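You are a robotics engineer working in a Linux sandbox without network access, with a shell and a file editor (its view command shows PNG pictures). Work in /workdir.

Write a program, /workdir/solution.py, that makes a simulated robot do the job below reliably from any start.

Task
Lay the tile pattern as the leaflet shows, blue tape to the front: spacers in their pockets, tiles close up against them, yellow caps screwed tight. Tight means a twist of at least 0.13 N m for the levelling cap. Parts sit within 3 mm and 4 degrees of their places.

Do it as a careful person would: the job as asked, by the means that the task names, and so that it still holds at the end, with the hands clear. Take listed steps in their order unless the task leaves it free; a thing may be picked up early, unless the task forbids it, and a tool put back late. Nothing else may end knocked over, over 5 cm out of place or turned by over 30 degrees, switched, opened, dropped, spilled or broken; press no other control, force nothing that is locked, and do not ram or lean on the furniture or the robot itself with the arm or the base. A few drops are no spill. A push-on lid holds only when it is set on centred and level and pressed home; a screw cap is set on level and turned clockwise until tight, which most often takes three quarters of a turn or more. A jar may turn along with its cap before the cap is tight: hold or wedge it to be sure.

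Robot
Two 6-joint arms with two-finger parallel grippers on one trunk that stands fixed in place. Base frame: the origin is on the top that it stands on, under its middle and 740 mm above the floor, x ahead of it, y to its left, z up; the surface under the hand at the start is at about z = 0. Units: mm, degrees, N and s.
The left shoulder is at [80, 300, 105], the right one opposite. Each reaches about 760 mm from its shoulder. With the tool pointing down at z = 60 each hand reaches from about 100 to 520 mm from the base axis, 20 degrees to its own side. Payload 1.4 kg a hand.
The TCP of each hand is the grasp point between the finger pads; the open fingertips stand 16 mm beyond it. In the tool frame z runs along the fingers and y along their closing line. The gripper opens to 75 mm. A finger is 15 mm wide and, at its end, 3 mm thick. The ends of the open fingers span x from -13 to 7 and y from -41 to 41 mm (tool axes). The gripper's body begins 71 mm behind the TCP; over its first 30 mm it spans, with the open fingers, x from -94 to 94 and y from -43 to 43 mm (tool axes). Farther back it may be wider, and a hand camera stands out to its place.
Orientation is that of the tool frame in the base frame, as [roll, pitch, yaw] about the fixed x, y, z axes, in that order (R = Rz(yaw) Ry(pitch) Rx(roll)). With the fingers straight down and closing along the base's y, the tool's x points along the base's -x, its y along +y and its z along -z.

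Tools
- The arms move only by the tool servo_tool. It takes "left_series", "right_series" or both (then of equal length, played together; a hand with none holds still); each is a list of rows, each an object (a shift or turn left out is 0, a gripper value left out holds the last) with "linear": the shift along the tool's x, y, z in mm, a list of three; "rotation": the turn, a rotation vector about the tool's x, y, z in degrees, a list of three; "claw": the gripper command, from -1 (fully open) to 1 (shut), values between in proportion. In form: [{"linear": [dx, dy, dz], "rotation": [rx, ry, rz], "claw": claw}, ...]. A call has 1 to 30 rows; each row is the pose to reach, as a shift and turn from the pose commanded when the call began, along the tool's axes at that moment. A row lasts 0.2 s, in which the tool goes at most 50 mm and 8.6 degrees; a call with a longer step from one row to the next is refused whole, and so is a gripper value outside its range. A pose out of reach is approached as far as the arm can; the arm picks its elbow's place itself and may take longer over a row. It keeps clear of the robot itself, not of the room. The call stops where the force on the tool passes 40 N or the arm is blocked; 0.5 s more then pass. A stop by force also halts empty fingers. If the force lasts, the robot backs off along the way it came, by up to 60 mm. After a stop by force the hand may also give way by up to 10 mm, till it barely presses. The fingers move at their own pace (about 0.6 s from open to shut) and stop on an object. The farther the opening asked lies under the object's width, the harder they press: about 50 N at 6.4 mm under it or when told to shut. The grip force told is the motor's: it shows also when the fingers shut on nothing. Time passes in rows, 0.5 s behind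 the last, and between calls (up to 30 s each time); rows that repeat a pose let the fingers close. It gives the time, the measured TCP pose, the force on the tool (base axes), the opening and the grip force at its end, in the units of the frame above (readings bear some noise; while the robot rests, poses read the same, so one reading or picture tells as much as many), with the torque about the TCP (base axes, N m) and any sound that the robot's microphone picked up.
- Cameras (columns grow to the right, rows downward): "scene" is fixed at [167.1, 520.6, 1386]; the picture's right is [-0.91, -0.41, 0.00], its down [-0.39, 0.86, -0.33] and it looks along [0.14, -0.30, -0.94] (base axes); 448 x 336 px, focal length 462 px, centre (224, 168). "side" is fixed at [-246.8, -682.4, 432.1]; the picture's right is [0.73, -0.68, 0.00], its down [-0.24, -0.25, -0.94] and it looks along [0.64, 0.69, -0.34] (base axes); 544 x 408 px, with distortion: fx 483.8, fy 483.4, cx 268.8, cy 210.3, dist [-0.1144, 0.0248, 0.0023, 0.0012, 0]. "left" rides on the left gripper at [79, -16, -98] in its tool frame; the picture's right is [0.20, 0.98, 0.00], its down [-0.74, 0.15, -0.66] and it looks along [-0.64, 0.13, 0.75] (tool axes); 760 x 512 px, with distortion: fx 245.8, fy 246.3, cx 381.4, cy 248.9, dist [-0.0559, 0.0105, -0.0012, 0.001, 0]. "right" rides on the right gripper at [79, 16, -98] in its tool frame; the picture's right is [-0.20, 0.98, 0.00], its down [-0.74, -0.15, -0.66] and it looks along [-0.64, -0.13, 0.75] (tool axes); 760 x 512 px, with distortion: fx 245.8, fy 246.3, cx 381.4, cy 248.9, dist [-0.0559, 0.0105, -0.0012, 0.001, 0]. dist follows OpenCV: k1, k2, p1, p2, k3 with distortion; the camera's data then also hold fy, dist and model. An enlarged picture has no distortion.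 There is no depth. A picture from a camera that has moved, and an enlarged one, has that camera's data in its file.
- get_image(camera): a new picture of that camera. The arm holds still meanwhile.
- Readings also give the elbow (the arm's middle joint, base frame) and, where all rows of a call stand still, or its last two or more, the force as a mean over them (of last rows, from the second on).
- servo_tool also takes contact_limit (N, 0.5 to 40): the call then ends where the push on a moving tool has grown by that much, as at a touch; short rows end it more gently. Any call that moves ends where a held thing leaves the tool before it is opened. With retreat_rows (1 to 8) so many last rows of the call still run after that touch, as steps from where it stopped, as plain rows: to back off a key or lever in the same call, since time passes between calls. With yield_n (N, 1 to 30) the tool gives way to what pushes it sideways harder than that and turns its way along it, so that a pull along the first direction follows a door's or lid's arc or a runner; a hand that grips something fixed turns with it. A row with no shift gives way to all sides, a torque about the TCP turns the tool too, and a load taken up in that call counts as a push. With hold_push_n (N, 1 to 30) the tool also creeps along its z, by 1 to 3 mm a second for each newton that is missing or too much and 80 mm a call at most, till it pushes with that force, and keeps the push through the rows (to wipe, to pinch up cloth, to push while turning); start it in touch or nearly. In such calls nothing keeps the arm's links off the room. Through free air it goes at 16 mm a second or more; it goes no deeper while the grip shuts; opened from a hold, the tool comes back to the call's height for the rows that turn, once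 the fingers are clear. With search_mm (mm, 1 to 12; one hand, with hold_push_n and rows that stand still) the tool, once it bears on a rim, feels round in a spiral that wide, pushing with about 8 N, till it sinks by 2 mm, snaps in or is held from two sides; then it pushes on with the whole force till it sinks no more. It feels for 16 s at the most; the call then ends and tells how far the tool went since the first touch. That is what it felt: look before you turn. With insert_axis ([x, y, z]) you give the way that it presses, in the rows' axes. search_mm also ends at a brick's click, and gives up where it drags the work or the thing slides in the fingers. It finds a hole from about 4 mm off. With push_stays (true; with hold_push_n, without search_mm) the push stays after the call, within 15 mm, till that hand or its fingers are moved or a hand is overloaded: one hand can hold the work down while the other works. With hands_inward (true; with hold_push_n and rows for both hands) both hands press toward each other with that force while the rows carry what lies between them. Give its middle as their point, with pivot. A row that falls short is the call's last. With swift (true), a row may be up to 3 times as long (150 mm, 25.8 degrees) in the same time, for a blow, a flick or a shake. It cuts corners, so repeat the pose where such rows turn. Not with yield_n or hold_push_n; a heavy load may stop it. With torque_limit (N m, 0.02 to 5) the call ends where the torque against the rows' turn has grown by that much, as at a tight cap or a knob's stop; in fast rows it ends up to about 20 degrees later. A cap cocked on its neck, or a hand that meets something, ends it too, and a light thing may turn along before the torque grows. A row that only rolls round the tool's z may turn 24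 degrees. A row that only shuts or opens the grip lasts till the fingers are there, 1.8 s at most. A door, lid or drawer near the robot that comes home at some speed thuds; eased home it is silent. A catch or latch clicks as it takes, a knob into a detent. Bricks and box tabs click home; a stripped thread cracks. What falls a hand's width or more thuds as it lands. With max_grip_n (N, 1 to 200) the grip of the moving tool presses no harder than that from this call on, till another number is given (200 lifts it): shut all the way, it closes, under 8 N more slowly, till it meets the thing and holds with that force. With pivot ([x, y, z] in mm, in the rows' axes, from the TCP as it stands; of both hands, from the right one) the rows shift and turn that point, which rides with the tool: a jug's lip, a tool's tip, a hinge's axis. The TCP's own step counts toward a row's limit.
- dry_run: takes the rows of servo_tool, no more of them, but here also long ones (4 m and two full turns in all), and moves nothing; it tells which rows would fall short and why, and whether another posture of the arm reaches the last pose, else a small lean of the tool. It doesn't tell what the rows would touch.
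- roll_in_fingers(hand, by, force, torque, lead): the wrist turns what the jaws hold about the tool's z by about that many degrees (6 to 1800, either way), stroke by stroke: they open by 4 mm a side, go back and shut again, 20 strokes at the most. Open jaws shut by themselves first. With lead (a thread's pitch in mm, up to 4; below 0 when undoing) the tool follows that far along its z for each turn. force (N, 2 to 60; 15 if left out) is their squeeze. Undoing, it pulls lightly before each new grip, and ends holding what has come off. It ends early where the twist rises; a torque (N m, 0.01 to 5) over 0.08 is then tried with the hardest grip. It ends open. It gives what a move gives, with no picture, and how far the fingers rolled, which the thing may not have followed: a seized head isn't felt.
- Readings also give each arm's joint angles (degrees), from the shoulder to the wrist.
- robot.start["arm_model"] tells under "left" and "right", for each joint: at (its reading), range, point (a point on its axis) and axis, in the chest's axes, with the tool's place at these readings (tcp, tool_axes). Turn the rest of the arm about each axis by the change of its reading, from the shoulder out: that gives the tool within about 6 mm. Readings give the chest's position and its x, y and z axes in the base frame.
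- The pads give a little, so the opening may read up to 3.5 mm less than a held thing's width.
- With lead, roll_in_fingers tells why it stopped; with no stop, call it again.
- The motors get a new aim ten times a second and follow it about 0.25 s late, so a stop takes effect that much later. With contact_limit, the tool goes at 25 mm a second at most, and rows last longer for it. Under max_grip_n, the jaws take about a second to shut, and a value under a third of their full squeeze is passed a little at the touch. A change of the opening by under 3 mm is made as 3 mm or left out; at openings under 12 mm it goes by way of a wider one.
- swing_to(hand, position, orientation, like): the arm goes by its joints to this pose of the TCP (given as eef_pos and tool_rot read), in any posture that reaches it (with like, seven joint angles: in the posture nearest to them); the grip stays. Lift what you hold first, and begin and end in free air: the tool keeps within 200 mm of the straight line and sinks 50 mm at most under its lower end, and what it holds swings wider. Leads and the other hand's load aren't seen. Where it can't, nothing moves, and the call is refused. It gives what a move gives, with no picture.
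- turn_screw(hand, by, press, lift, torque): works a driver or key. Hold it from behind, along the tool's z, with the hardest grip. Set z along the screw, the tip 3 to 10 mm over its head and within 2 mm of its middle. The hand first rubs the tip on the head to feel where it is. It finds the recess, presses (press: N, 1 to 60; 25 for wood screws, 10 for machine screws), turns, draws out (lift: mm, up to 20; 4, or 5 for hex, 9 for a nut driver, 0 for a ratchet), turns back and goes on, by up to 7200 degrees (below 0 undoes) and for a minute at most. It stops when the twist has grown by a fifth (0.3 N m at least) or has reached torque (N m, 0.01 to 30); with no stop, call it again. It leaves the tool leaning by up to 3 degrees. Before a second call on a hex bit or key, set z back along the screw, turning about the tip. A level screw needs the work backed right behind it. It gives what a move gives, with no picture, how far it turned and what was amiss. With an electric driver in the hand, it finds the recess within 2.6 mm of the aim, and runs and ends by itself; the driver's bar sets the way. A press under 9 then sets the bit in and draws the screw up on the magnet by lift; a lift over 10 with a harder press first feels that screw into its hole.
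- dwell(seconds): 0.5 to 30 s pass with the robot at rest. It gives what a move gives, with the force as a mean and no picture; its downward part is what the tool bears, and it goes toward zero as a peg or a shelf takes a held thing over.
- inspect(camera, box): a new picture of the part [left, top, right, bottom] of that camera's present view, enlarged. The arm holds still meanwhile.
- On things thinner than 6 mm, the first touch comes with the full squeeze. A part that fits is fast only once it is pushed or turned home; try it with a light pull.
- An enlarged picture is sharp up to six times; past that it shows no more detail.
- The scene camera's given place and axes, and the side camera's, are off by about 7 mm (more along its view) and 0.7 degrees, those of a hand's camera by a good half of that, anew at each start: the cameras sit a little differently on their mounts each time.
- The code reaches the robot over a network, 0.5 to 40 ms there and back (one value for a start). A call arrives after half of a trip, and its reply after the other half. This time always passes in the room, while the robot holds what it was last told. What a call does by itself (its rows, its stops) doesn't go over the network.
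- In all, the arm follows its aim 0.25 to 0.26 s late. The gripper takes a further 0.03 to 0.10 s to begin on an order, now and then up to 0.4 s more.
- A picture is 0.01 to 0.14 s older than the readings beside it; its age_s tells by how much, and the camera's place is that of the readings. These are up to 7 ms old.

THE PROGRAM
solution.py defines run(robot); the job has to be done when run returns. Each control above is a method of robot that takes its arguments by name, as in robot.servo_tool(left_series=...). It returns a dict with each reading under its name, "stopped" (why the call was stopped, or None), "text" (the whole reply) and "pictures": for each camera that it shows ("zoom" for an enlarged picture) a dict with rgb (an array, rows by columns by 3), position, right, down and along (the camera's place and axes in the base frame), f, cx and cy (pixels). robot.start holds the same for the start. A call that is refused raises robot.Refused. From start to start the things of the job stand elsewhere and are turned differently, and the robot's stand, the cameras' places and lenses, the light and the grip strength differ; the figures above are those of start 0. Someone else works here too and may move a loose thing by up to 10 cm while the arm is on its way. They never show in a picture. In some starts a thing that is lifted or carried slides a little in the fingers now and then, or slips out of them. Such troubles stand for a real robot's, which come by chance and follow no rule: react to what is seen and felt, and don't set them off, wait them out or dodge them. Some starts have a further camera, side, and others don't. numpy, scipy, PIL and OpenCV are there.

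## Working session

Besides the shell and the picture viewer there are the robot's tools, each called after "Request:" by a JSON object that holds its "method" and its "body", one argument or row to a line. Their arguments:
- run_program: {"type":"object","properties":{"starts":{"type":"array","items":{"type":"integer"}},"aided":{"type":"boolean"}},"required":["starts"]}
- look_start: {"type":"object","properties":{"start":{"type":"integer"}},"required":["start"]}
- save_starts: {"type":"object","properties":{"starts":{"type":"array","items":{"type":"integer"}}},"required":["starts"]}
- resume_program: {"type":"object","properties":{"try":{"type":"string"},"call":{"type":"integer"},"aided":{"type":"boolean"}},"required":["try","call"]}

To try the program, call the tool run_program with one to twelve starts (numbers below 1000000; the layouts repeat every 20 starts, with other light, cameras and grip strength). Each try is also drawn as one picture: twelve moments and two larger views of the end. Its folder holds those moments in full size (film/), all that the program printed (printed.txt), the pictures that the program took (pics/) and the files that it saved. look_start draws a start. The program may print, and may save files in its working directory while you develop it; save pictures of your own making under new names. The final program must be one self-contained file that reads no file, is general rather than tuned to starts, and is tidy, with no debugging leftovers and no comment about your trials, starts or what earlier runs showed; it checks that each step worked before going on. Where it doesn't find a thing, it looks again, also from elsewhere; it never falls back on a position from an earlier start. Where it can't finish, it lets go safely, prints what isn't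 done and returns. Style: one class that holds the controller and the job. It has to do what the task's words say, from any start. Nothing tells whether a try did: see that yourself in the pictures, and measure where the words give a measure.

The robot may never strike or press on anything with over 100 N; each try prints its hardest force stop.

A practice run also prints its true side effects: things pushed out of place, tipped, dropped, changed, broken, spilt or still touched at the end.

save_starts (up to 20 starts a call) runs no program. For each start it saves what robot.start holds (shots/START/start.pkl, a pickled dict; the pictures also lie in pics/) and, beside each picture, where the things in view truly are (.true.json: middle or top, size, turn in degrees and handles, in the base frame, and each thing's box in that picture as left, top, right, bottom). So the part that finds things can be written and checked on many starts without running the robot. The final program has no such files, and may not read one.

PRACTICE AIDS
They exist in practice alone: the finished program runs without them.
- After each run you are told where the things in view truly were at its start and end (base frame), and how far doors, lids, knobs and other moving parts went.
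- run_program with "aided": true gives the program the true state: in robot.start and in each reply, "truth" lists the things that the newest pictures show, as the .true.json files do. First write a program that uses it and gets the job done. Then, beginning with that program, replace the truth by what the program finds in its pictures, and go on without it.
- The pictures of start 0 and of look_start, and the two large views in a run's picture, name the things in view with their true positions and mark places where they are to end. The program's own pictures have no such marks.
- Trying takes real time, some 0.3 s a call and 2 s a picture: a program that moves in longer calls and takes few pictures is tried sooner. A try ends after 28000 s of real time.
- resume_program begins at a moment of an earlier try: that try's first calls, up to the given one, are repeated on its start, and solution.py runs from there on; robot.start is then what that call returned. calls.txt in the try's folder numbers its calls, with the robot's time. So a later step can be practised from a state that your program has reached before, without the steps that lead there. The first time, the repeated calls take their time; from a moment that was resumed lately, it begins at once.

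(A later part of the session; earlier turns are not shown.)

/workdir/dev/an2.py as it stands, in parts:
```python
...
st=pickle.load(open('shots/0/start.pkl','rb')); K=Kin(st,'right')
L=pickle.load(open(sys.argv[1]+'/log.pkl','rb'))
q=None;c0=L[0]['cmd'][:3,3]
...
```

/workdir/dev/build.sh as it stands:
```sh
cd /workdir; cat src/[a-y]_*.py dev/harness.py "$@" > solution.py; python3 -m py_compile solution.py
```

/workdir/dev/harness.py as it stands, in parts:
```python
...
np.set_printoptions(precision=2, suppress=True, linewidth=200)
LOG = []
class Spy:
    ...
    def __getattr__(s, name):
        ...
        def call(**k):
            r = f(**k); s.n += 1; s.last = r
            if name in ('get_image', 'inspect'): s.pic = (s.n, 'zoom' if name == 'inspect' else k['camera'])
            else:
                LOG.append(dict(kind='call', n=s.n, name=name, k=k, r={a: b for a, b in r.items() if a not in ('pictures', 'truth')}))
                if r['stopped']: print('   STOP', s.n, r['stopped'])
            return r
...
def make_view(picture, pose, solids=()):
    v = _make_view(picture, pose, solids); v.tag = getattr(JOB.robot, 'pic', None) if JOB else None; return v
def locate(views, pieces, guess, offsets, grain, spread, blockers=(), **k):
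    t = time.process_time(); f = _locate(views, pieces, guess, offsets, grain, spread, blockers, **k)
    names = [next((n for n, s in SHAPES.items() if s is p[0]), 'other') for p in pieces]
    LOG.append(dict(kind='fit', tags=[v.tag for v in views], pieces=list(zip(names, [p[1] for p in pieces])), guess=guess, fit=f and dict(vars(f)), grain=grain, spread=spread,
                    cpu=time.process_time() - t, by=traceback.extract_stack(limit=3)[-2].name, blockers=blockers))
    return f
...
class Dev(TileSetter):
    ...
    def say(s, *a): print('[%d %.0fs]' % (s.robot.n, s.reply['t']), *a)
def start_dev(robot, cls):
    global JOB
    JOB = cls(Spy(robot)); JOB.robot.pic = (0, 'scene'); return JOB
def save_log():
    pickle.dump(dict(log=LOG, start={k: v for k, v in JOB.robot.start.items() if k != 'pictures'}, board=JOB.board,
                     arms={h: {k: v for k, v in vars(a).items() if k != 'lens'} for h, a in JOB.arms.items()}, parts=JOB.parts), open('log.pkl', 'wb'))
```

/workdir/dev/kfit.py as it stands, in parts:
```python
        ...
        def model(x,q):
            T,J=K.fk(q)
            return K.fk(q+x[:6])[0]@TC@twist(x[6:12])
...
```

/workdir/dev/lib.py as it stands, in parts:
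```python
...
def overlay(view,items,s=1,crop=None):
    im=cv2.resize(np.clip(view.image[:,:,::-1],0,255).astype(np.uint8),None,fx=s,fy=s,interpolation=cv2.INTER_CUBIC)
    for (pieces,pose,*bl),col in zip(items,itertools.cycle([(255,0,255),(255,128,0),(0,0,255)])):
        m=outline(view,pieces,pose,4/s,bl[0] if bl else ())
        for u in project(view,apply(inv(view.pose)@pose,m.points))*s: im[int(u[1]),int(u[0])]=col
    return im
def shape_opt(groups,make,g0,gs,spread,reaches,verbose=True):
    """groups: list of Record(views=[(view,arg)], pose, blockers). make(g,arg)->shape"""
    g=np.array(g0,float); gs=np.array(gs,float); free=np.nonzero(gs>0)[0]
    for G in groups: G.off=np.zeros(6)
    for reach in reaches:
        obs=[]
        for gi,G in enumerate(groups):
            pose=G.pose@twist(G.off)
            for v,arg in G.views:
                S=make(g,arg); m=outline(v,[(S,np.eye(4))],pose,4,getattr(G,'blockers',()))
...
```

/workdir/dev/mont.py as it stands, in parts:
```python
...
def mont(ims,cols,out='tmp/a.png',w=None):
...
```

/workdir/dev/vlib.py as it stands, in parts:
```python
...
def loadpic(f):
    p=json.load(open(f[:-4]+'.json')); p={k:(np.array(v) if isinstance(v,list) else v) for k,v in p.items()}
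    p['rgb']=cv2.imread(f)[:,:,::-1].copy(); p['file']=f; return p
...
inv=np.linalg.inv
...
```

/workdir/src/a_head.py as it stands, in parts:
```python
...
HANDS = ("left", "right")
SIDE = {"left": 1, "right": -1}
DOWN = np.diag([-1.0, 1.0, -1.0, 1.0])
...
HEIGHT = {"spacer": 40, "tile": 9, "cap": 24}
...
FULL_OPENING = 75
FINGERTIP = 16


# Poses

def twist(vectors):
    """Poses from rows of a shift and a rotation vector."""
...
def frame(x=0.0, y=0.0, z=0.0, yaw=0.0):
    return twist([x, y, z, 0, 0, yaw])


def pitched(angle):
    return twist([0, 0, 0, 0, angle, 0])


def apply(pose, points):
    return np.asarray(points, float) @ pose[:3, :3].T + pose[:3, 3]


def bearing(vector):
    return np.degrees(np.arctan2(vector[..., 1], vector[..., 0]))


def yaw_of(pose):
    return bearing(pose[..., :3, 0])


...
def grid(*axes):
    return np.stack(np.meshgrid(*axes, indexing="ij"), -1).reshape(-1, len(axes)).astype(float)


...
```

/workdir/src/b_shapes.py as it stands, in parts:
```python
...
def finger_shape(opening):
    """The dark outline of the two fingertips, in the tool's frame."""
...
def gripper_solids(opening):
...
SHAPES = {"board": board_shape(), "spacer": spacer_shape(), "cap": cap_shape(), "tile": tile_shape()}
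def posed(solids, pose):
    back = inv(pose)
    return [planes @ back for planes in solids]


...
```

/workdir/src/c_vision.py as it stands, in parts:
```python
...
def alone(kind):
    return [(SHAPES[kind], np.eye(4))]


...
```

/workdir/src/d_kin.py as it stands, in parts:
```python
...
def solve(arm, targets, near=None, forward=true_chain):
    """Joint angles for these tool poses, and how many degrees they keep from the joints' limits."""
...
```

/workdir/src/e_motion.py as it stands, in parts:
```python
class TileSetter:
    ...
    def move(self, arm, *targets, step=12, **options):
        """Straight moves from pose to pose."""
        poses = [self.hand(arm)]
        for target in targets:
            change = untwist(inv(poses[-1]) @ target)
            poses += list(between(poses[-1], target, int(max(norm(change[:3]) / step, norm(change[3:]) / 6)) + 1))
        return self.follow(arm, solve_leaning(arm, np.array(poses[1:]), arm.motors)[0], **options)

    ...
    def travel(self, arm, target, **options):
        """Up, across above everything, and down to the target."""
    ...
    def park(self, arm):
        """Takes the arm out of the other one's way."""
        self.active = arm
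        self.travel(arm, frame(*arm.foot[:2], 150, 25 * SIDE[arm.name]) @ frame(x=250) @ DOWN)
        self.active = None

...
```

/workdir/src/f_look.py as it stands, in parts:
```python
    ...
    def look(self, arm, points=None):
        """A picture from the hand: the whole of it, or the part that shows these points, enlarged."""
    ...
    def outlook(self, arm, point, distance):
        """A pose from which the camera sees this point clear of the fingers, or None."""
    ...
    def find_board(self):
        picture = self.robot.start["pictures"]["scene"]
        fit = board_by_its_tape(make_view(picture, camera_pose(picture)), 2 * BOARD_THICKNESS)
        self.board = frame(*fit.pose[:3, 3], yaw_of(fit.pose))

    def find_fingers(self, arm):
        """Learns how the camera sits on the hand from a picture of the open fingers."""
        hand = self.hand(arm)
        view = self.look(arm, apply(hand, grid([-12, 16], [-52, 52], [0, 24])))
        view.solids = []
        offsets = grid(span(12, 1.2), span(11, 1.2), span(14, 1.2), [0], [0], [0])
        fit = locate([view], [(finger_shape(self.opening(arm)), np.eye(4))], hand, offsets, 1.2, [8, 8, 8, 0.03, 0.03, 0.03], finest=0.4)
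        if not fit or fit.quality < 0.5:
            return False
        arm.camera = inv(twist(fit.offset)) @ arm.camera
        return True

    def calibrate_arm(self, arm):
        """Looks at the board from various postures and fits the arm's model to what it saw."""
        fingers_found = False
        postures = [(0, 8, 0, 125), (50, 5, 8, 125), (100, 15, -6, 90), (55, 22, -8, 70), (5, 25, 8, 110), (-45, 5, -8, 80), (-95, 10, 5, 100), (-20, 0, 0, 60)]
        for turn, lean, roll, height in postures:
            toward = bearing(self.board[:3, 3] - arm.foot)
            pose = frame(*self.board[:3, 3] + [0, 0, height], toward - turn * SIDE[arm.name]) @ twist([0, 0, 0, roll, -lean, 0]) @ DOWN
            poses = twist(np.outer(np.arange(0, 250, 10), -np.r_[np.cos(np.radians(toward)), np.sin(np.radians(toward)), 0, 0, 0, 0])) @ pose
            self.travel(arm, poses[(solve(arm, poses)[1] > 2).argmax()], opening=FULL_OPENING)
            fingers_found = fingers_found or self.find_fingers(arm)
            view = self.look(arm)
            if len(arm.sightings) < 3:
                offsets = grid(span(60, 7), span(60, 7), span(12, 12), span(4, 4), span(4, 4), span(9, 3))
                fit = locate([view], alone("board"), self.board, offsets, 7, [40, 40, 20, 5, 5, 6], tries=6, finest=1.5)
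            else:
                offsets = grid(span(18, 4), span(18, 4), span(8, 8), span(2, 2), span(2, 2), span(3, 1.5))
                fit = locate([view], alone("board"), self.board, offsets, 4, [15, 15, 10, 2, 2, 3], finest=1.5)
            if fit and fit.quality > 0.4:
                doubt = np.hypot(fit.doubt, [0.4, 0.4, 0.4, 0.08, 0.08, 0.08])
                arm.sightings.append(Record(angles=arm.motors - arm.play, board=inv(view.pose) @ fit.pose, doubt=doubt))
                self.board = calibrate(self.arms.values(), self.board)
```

```bash
cd /workdir; cat >> dev/lib.py <<'E'
class Run:
    def __init__(s,d):
        s.d=d if os.path.isdir(d) else glob.glob(f'/workdir/runs/{d}')[0]; s.D=pickle.load(open(s.d+'/log.pkl','rb')); s.log=s.D['log']
        s.views={e['tag']:e for e in s.log if e['kind']=='view'}; s.fits=[e for e in s.log if e['kind']=='fit']
        last=max(t[0] for t in s.views) if s.views else 0; s.shift=max(int(os.path.basename(f)[:-4].split('_')[0]) for f in glob.glob(s.d+'/pics/*.png'))-last
    def file(s,tag): return '%s/pics/%03d_%s.png'%(s.d,tag[0]+s.shift,tag[1])
    def view(s,tag):
        if isinstance(tag,int): tag=[t for t in s.views if t[0]==tag][0]
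        e=s.views[tag]; v=make_view(loadpic(s.file(tag)),e['pose'],posed(gripper_solids(e['opening']),inv(e['arm']['camera']))); v.e=e; return v
    def arm(s,h): return Record(**s.D['arms'][h])
    def draw(s,e,i=0,sc=1):
        v=s.view(e['tags'][i]); P=[(SHAPES[n] if n!='other' else finger_shape(v.e['opening']),T) for n,T in e['pieces']]
        if e['pieces'][0][0]=='other': v.solids=[]
        im=overlay(v,[(P,e['fit']['pose'] if e['fit'] else e['guess'],e['blockers'])],sc)
        cv2.putText(im,'%d %s q%.2f'%(e['tags'][i][0],e['by'],e['fit']['quality'] if e['fit'] else -1),(5,20),0,.6,(255,0,0),2); return im
    def fitline(s,e):
        f=e['fit']; return '%s %s %s '%([t[0] for t in e['tags']],e['by'],e['pieces'][0][0])+('q%.2f n%d off %s cpu %.1f'%(f['quality'],f['seen'],f['offset'],e['cpu']) if f else 'None')
E
cat > dev/t.py <<'E'
from lib import *
R=Run('007_start0')
for e in R.fits:
    if e['tags'][0][0]: print(R.fitline(e),e['fit']['doubt'])
mont([R.draw(e) for e in R.fits if e['tags'][0][0]][:9]+[cv2.imread(R.file(t)) for t,e in R.views.items() if e['note']=='survey'][:7],4,w=500)
E
python3 dev/t.py
```

```text
[4] find_fingers other q0.62 n158 off [-5.    0.81 -4.44 -0.03  0.    0.02] cpu 0.1 [0.05 0.03 0.09 0.03 0.03 0.03]
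[5] calibrate_arm board q0.77 n509 off [-10.24   5.8    2.13  -0.8   -2.85   3.46] cpu 1.8 [0.1  0.07 0.12 0.12 0.07 0.05]
[7] calibrate_arm board q0.86 n407 off [-0.66  0.75  0.45 -0.1  -0.16  0.01] cpu 1.2 [0.12 0.11 0.17 0.14 0.09 0.07]
[9] calibrate_arm board q0.83 n489 off [-2.69 -1.39 -0.58 -0.41  0.28 -0.03] cpu 1.5 [0.09 0.08 0.11 0.09 0.06 0.04]
[11] calibrate_arm board q0.86 n462 off [-0.09 -0.32  0.04  0.03  0.04 -0.01] cpu 0.4 [0.1  0.09 0.11 0.08 0.06 0.07]
[13] calibrate_arm board q0.78 n473 off [-0.09 -0.93 -0.88 -0.21  0.08  0.02] cpu 0.4 [0.09 0.08 0.1  0.09 0.05 0.04]
[15] calibrate_arm board q0.74 n578 off [ 0.49 -0.47 -0.1  -0.14 -0.19 -0.05] cpu 0.6 [0.11 0.08 0.08 0.08 0.05 0.04]
[17] calibrate_arm board q0.86 n453 off [ 0.61  0.33  0.52  0.12 -0.26 -0.06] cpu 0.4 [0.08 0.07 0.15 0.11 0.08 0.07]
[19] calibrate_arm board q0.77 n565 off [ 0.36  0.67  0.87  0.28  0.03 -0.14] cpu 0.6 [0.1  0.07 0.06 0.07 0.04 0.04]
[30] find_fingers other q0.84 n151 off [-4.82  1.09  2.73 -0.02  0.    0.02] cpu 0.1 [0.04 0.02 0.09 0.03 0.03 0.03]
[31] calibrate_arm board q0.75 n516 off [12.08  3.63  0.53 -0.97 -0.31 -1.25] cpu 1.7 [0.1  0.08 0.16 0.12 0.1  0.06]
[33] calibrate_arm board q0.85 n456 off [ 2.85  0.27 -2.26 -0.48 -0.61  0.24] cpu 1.3 [0.18 0.16 0.3  0.16 0.12 0.06]
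[35] calibrate_arm board q0.83 n472 off [ 0.31 -1.   -0.93 -0.31 -0.16 -0.29] cpu 1.5 [0.08 0.08 0.1  0.1  0.06 0.05]
[37] calibrate_arm board q0.86 n446 off [-1.45 -0.06  1.5  -0.05  0.23 -0.16] cpu 0.4 [0.12 0.1  0.11 0.08 0.06 0.07]
[39] calibrate_arm board q0.83 n423 off [-0.47 -0.61  0.32 -0.11  0.23  0.11] cpu 0.4 [0.09 0.09 0.13 0.1  0.06 0.05]
[41] calibrate_arm board q0.76 n552 off [ 0.44 -0.41  0.84 -0.17  0.09 -0.21] cpu 0.5 [0.12 0.07 0.11 0.09 0.06 0.05]
[43] calibrate_arm board q0.86 n454 off [-0.57 -1.24  0.39 -0.05  0.36  0.03] cpu 0.4 [0.09 0.07 0.15 0.1  0.08 0.06]
[45] calibrate_arm board q0.80 n568 off [-0.49 -0.4   0.88  0.05  0.09  0.01] cpu 0.5 [0.11 0.05 0.1  0.09 0.06 0.04]Traceback (most recent call last):
  File "/workdir/dev/t.py", line 5, in <module>
    mont([R.draw(e) for e in R.fits if e['tags'][0][0]][:9]+[cv2.imread(R.file(t)) for t,e in R.views.items() if e['note']=='survey'][:7],4,w=500)
          ~~~~~~^^^
  File "/workdir/dev/lib.py", line 52, in draw
    v=s.view(e['tags'][i]); P=[(SHAPES[n] if n!='other' else finger_shape(v.e['opening']),T) for n,T in e['pieces']]
  File "/workdir/dev/lib.py", line 49, in view
    e=s.views[tag]; v=make_view(loadpic(s.file(tag)),e['pose'],posed(gripper_solids(e['opening']),inv(e['arm']['camera']))); v.e=e; return v
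                                ~~~~~~~^^^^^^^^^^^^^
  File "/workdir/dev/vlib.py", line 7, in loadpic
    p=json.load(open(f[:-4]+'.json')); p={k:(np.array(v) if isinstance(v,list) else v) for k,v in p.items()}
                ~~~~^^^^^^^^^^^^^^^^
FileNotFoundError: [Errno 2] No such file or directory: '/workdir/runs/007_start0/pics/016_zoom.json'
```

View /workdir/tmp/a.png

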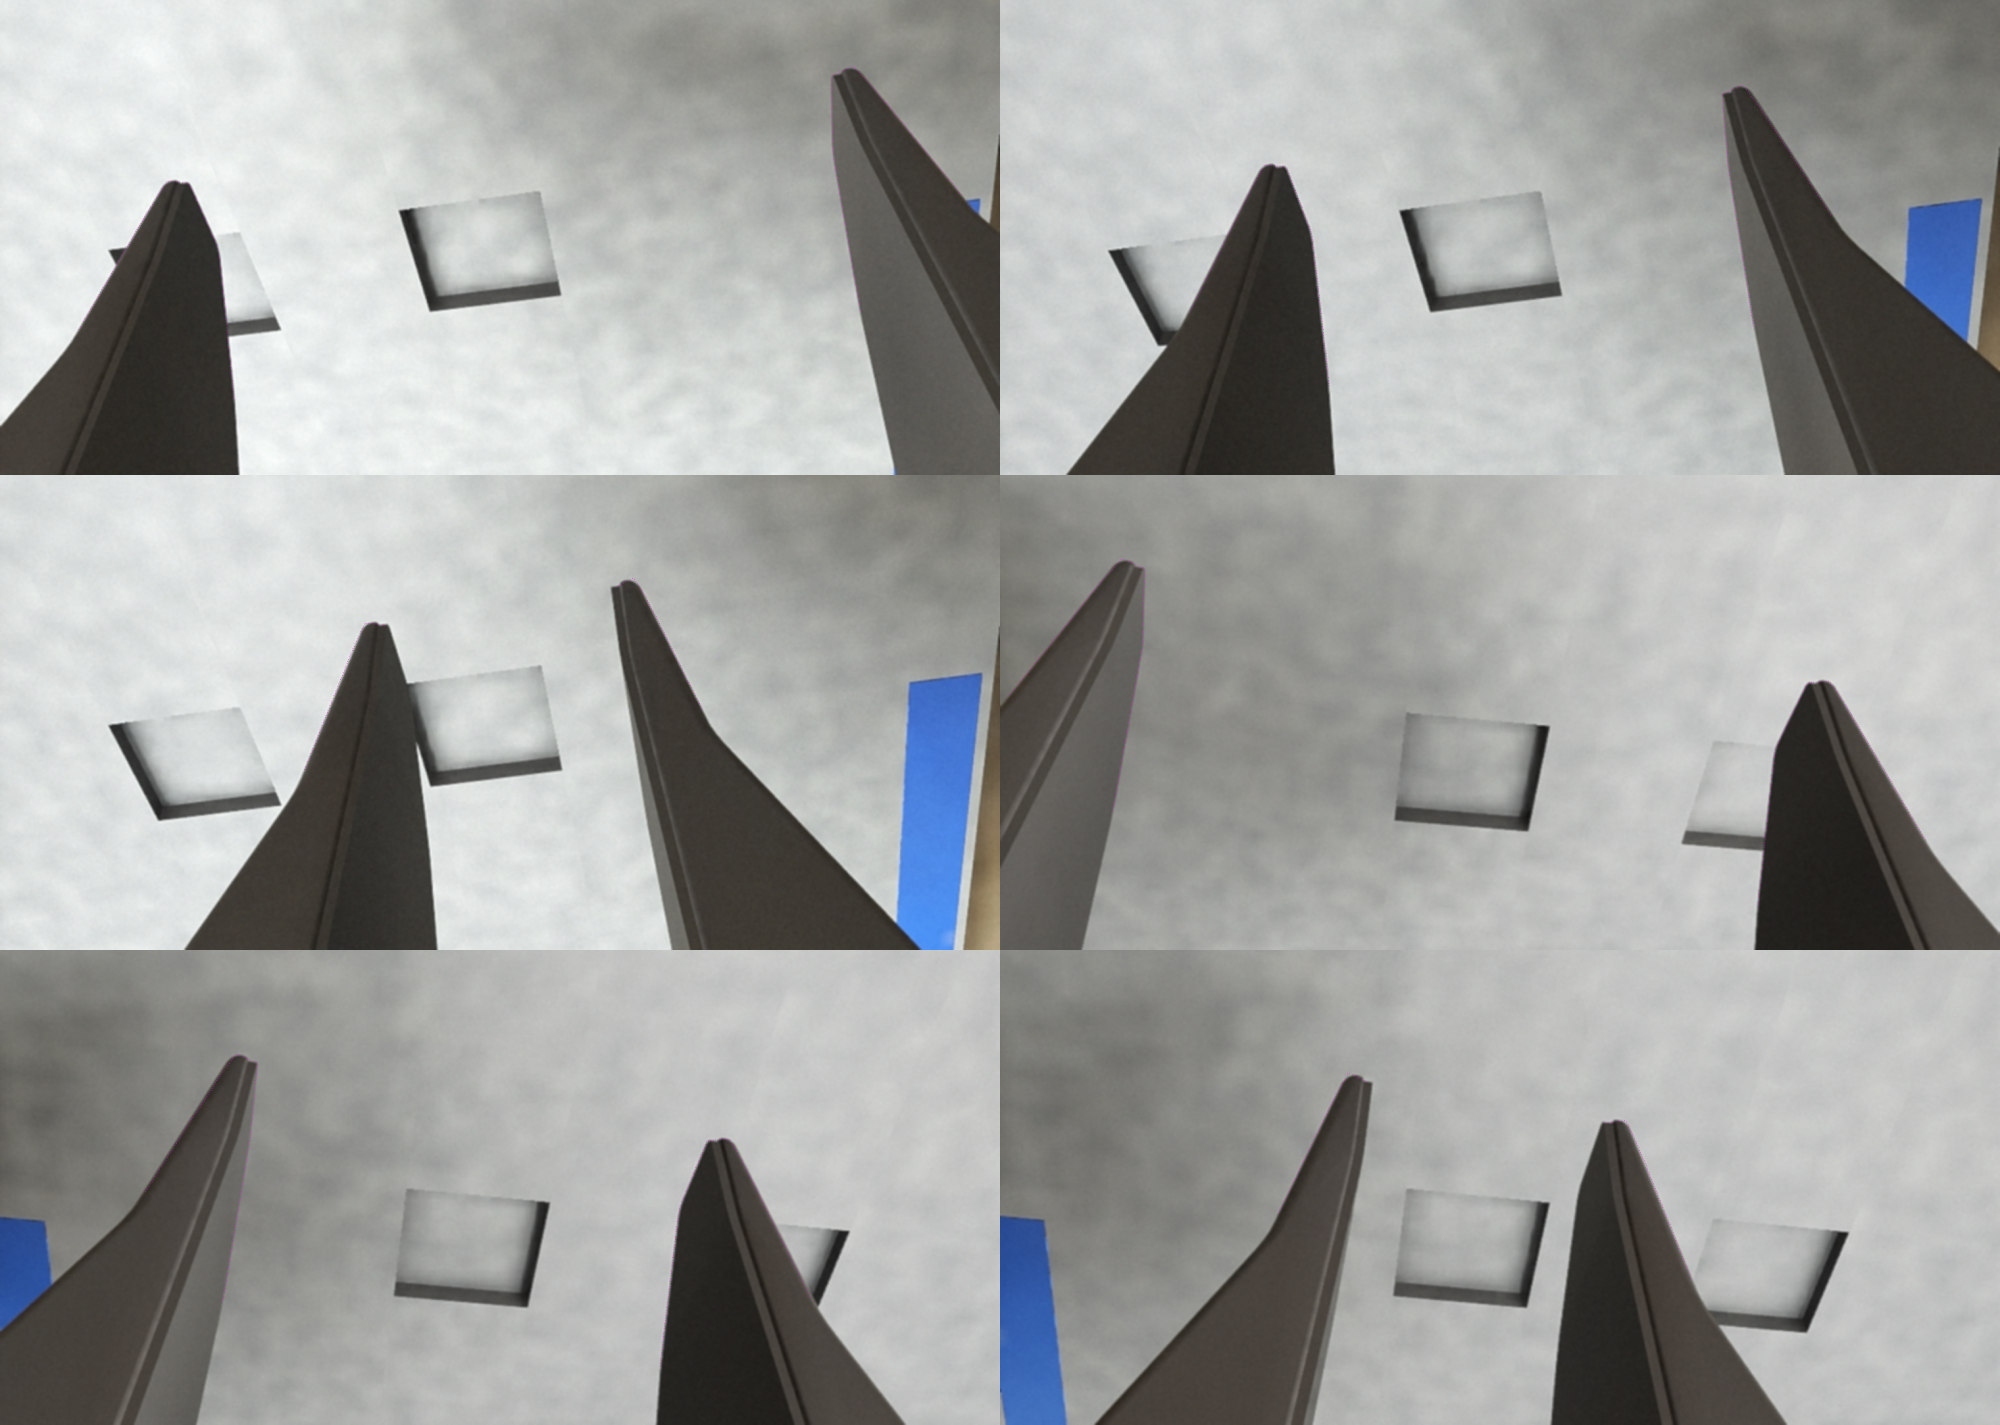

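```bash
cd /workdir; python3 - <<'E'
s=open('dev/lib.py').read()
a=s.index("        last=max"); b=s.index("    def view(s,tag)")
s=s[:a]+'''        fs=sorted(glob.glob(s.d+'/pics/*.png'),key=lambda f:int(os.path.basename(f).split('_')[0])); tags=s.D.get('pics') or list(s.views); s.files=dict(zip(tags[::-1],fs[::-1]))
    def file(s,tag): return s.files[tag]
'''+s[b:]
open('dev/lib.py','w').write(s)
s=open('dev/harness.py').read()
s=s.replace("else k['camera'])","else k['camera']); PICS.append(s.pic)").replace("LOG = []","LOG = []; PICS = []").replace("dict(log=LOG,","dict(log=LOG, pics=PICS,")
open('dev/harness.py','w').write(s)
E
python3 dev/t.py >/dev/null
```

```text
(no output)
```

View /workdir/tmp/a.png

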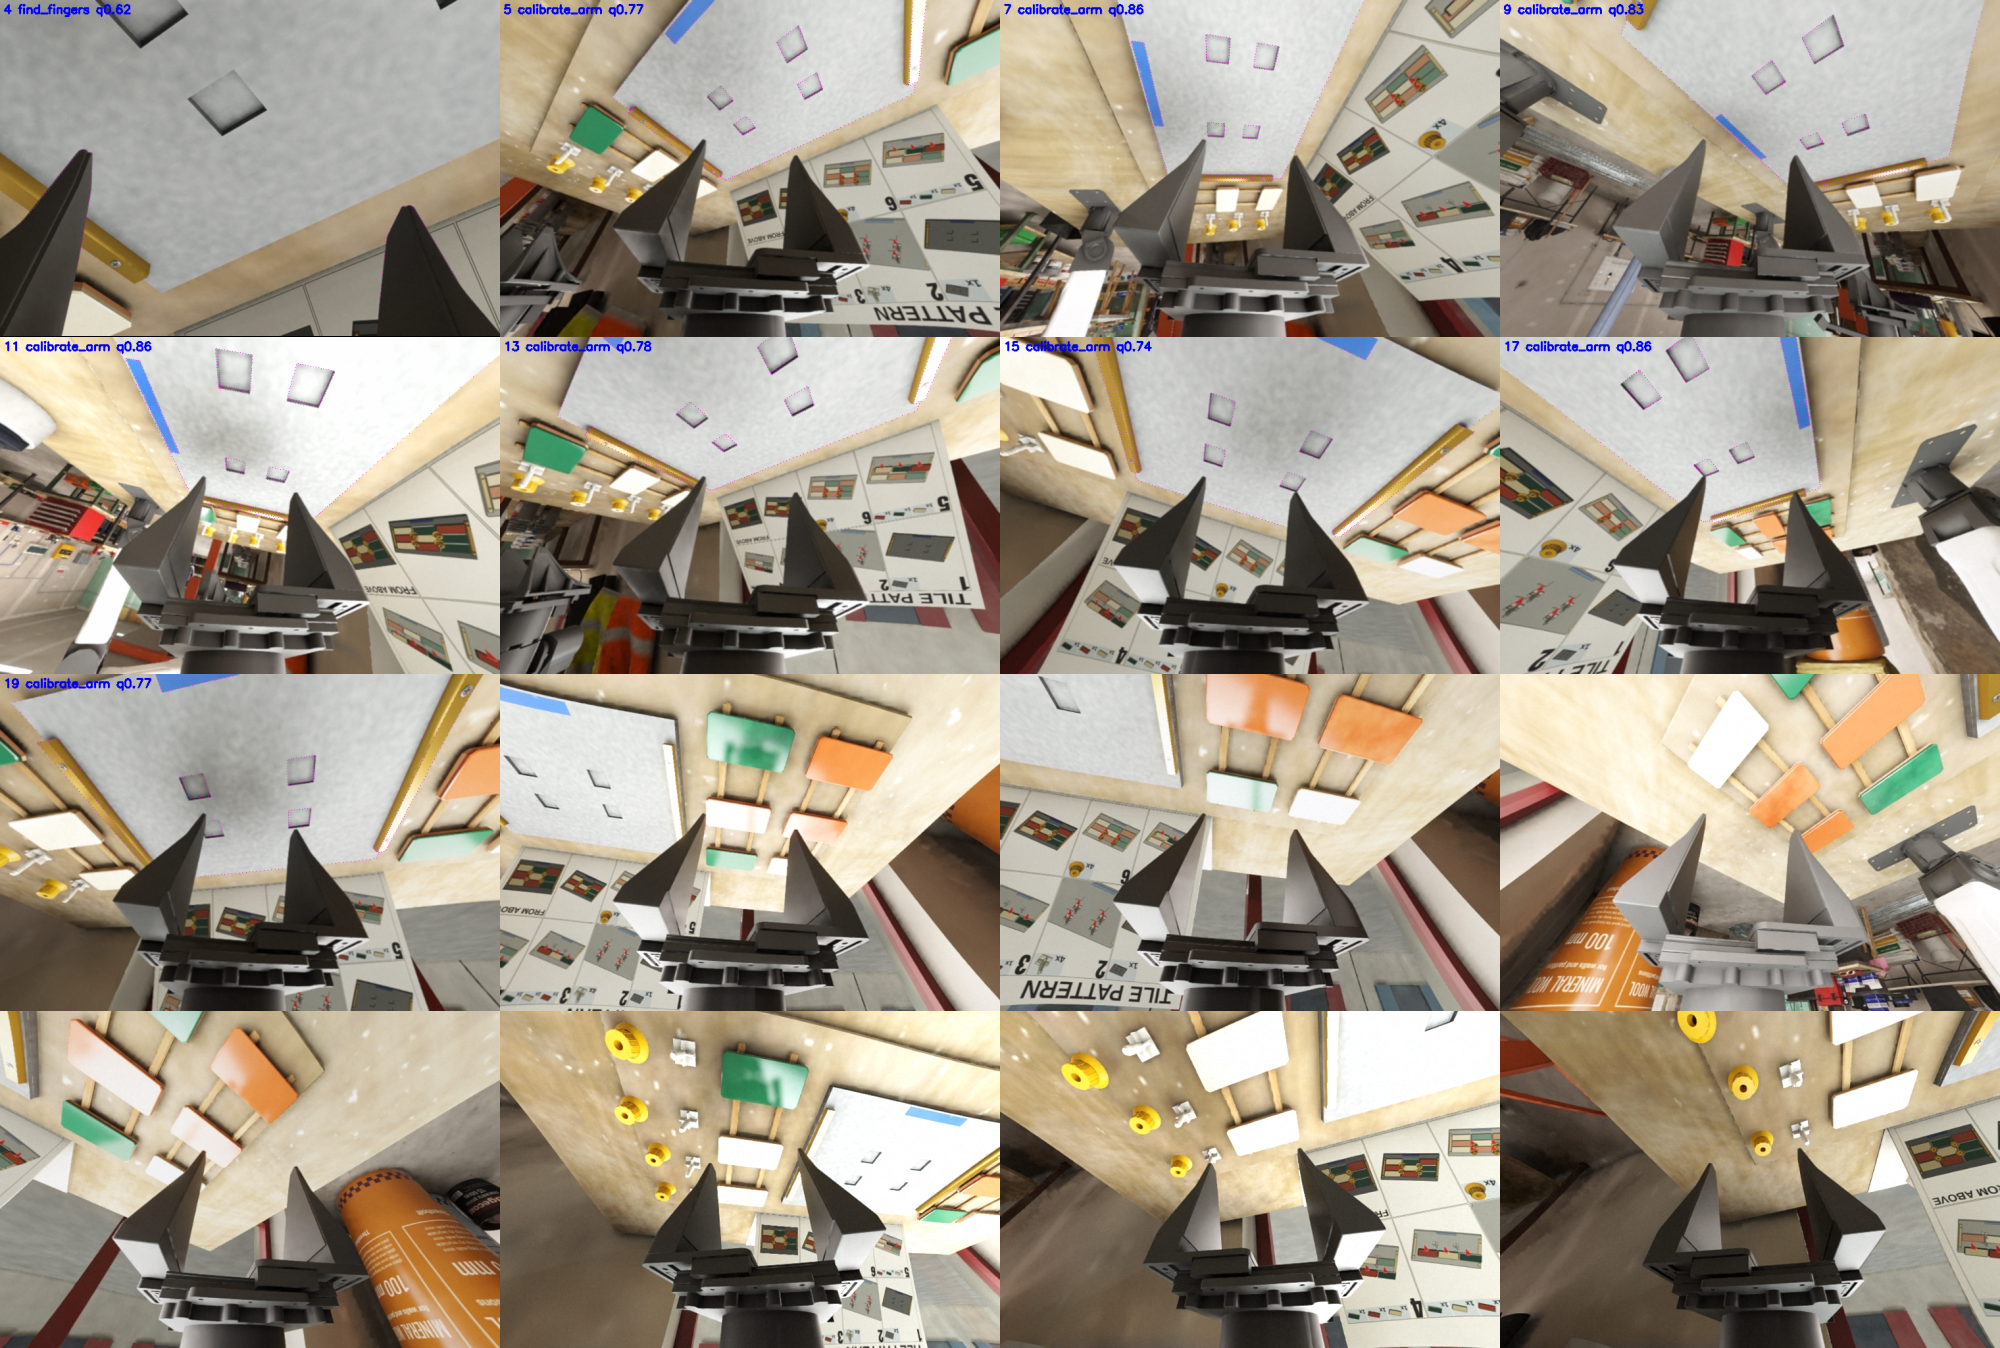

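```bash
cd /workdir; python3 - <<'E'
s=open('src/f_look.py').read()
a=s.index("        postures = "); b=s.index("            view = self.look(arm)\n            if len(arm.s")
s=s[:a]+'''        for number, (turn, lean, roll, height, back) in enumerate(POSTURES):
            toward = bearing(self.board[:3, 3] - arm.foot)
            pose = frame(*self.board[:3, 3] + [0, 0, height], toward - turn * SIDE[arm.name]) @ twist([-back, 0, 0, roll, -lean, 0]) @ DOWN
            poses = twist(np.outer(np.arange(0, 250, 10), -frame(yaw=toward)[:, 0] @ np.eye(4, 6))) @ pose
            self.travel(arm, poses[(solve(arm, poses)[1] > 2).argmax()], opening=FULL_OPENING)
            fingers_found = fingers_found or number > 1 and self.find_fingers(arm)
'''+s[b:]
s=s.replace("fit.quality < 0.5:\n            return False","fit.quality < 0.6:\n            return False")
open('src/f_look.py','w').write(s)
s=open('src/a_head.py').read()
s=s.replace("FINGERTIP = 16\n","""FINGERTIP = 16
# The postures from which an arm looks at the board: turn, lean, roll, height, distance before the middle.
POSTURES = [(0, 8, 0, 125, 0), (50, 5, 8, 125, 0), (20, 3, 0, 70, 50), (100, 15, -6, 90, 30), (55, 22, -8, 70, 20),
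            (5, 25, 8, 110, 0), (-45, 5, -8, 80, 30), (-95, 10, 5, 100, 20)]
""")
open('src/a_head.py','w').write(s)
E
cat > dev/e4.py <<'E'
def truths(j,name):
    tr=j.robot.start['truth']; b=[t for t in tr if 'board' in t['name']][0]; M=j.board@inv(frame(*b['centre'][:2],24,b['yaw']))
    return sorted([M@frame(*t['centre'][:2],t['foot_top_z'][0],t['yaw']) for t in tr if name in t['name']],key=lambda T:T[0,3])
def run(robot):
    j=start_dev(robot,Dev); rng=np.random.default_rng(0)
    try:
        j.find_board()
        for h in HANDS: j.park(j.arms[h])
        for h in HANDS:
            a=j.arms[h]; j.calibrate_arm(a); j.say(h,len(a.sightings),a.model[:6],j.board[:3,3],yaw_of(j.board))
            j.note='survey'
            for dy,dx in((250,-90),(250,50),(400,50),(400,-90)):
                p=j.board[:3,3]+[dx,SIDE[h]*dy,0]; T=j.outlook(a,p,230)
                if T is None: j.say('no outlook',p); continue
                j.travel(a,T); j.look(a)
            j.note=''
        for kind,k,half in(('spacer',0,20),('cap',0,24),('tile',0,56)):
            L=[T for T in truths(j,kind) if T[1,3]<j.board[1,3]]
            if not L: continue
            P=L[k]; j.note=kind
            for hd,ln in((0,0),(80,15),(-70,8)):
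                T=frame(*P[:2,3],P[2,3]+HEIGHT[kind]+32,hd)@pitched(-ln)@frame(x=10)@DOWN
                if solve(a,T[None])[1][0]<1: continue
                j.travel(a,T); j.look(a,apply(P,grid([-half,half],[-min(half,31),min(half,31)],[0,HEIGHT[kind]]))); LOG[-1]['part']=P
        j.note='small'; toward=bearing(j.board[:3,3]-a.foot)
        T=frame(*j.board[:2,3],75,toward+30)@pitched(-15)@frame(x=-50)@DOWN; j.travel(a,T)
        for i in range(12):
            U=frame(*rng.uniform(-1,1,3)*[2,2,1])@T
            j.move(a,U); v=j.look(a); LOG[-1]['goal']=U; locate([v],alone('board'),j.board,np.zeros((1,6)),3,[5,5,5,1,1,1],finest=1)
        j.say('done')
    finally: save_log()
E
sh dev/build.sh dev/e4.py
```

```text
(no output)
```

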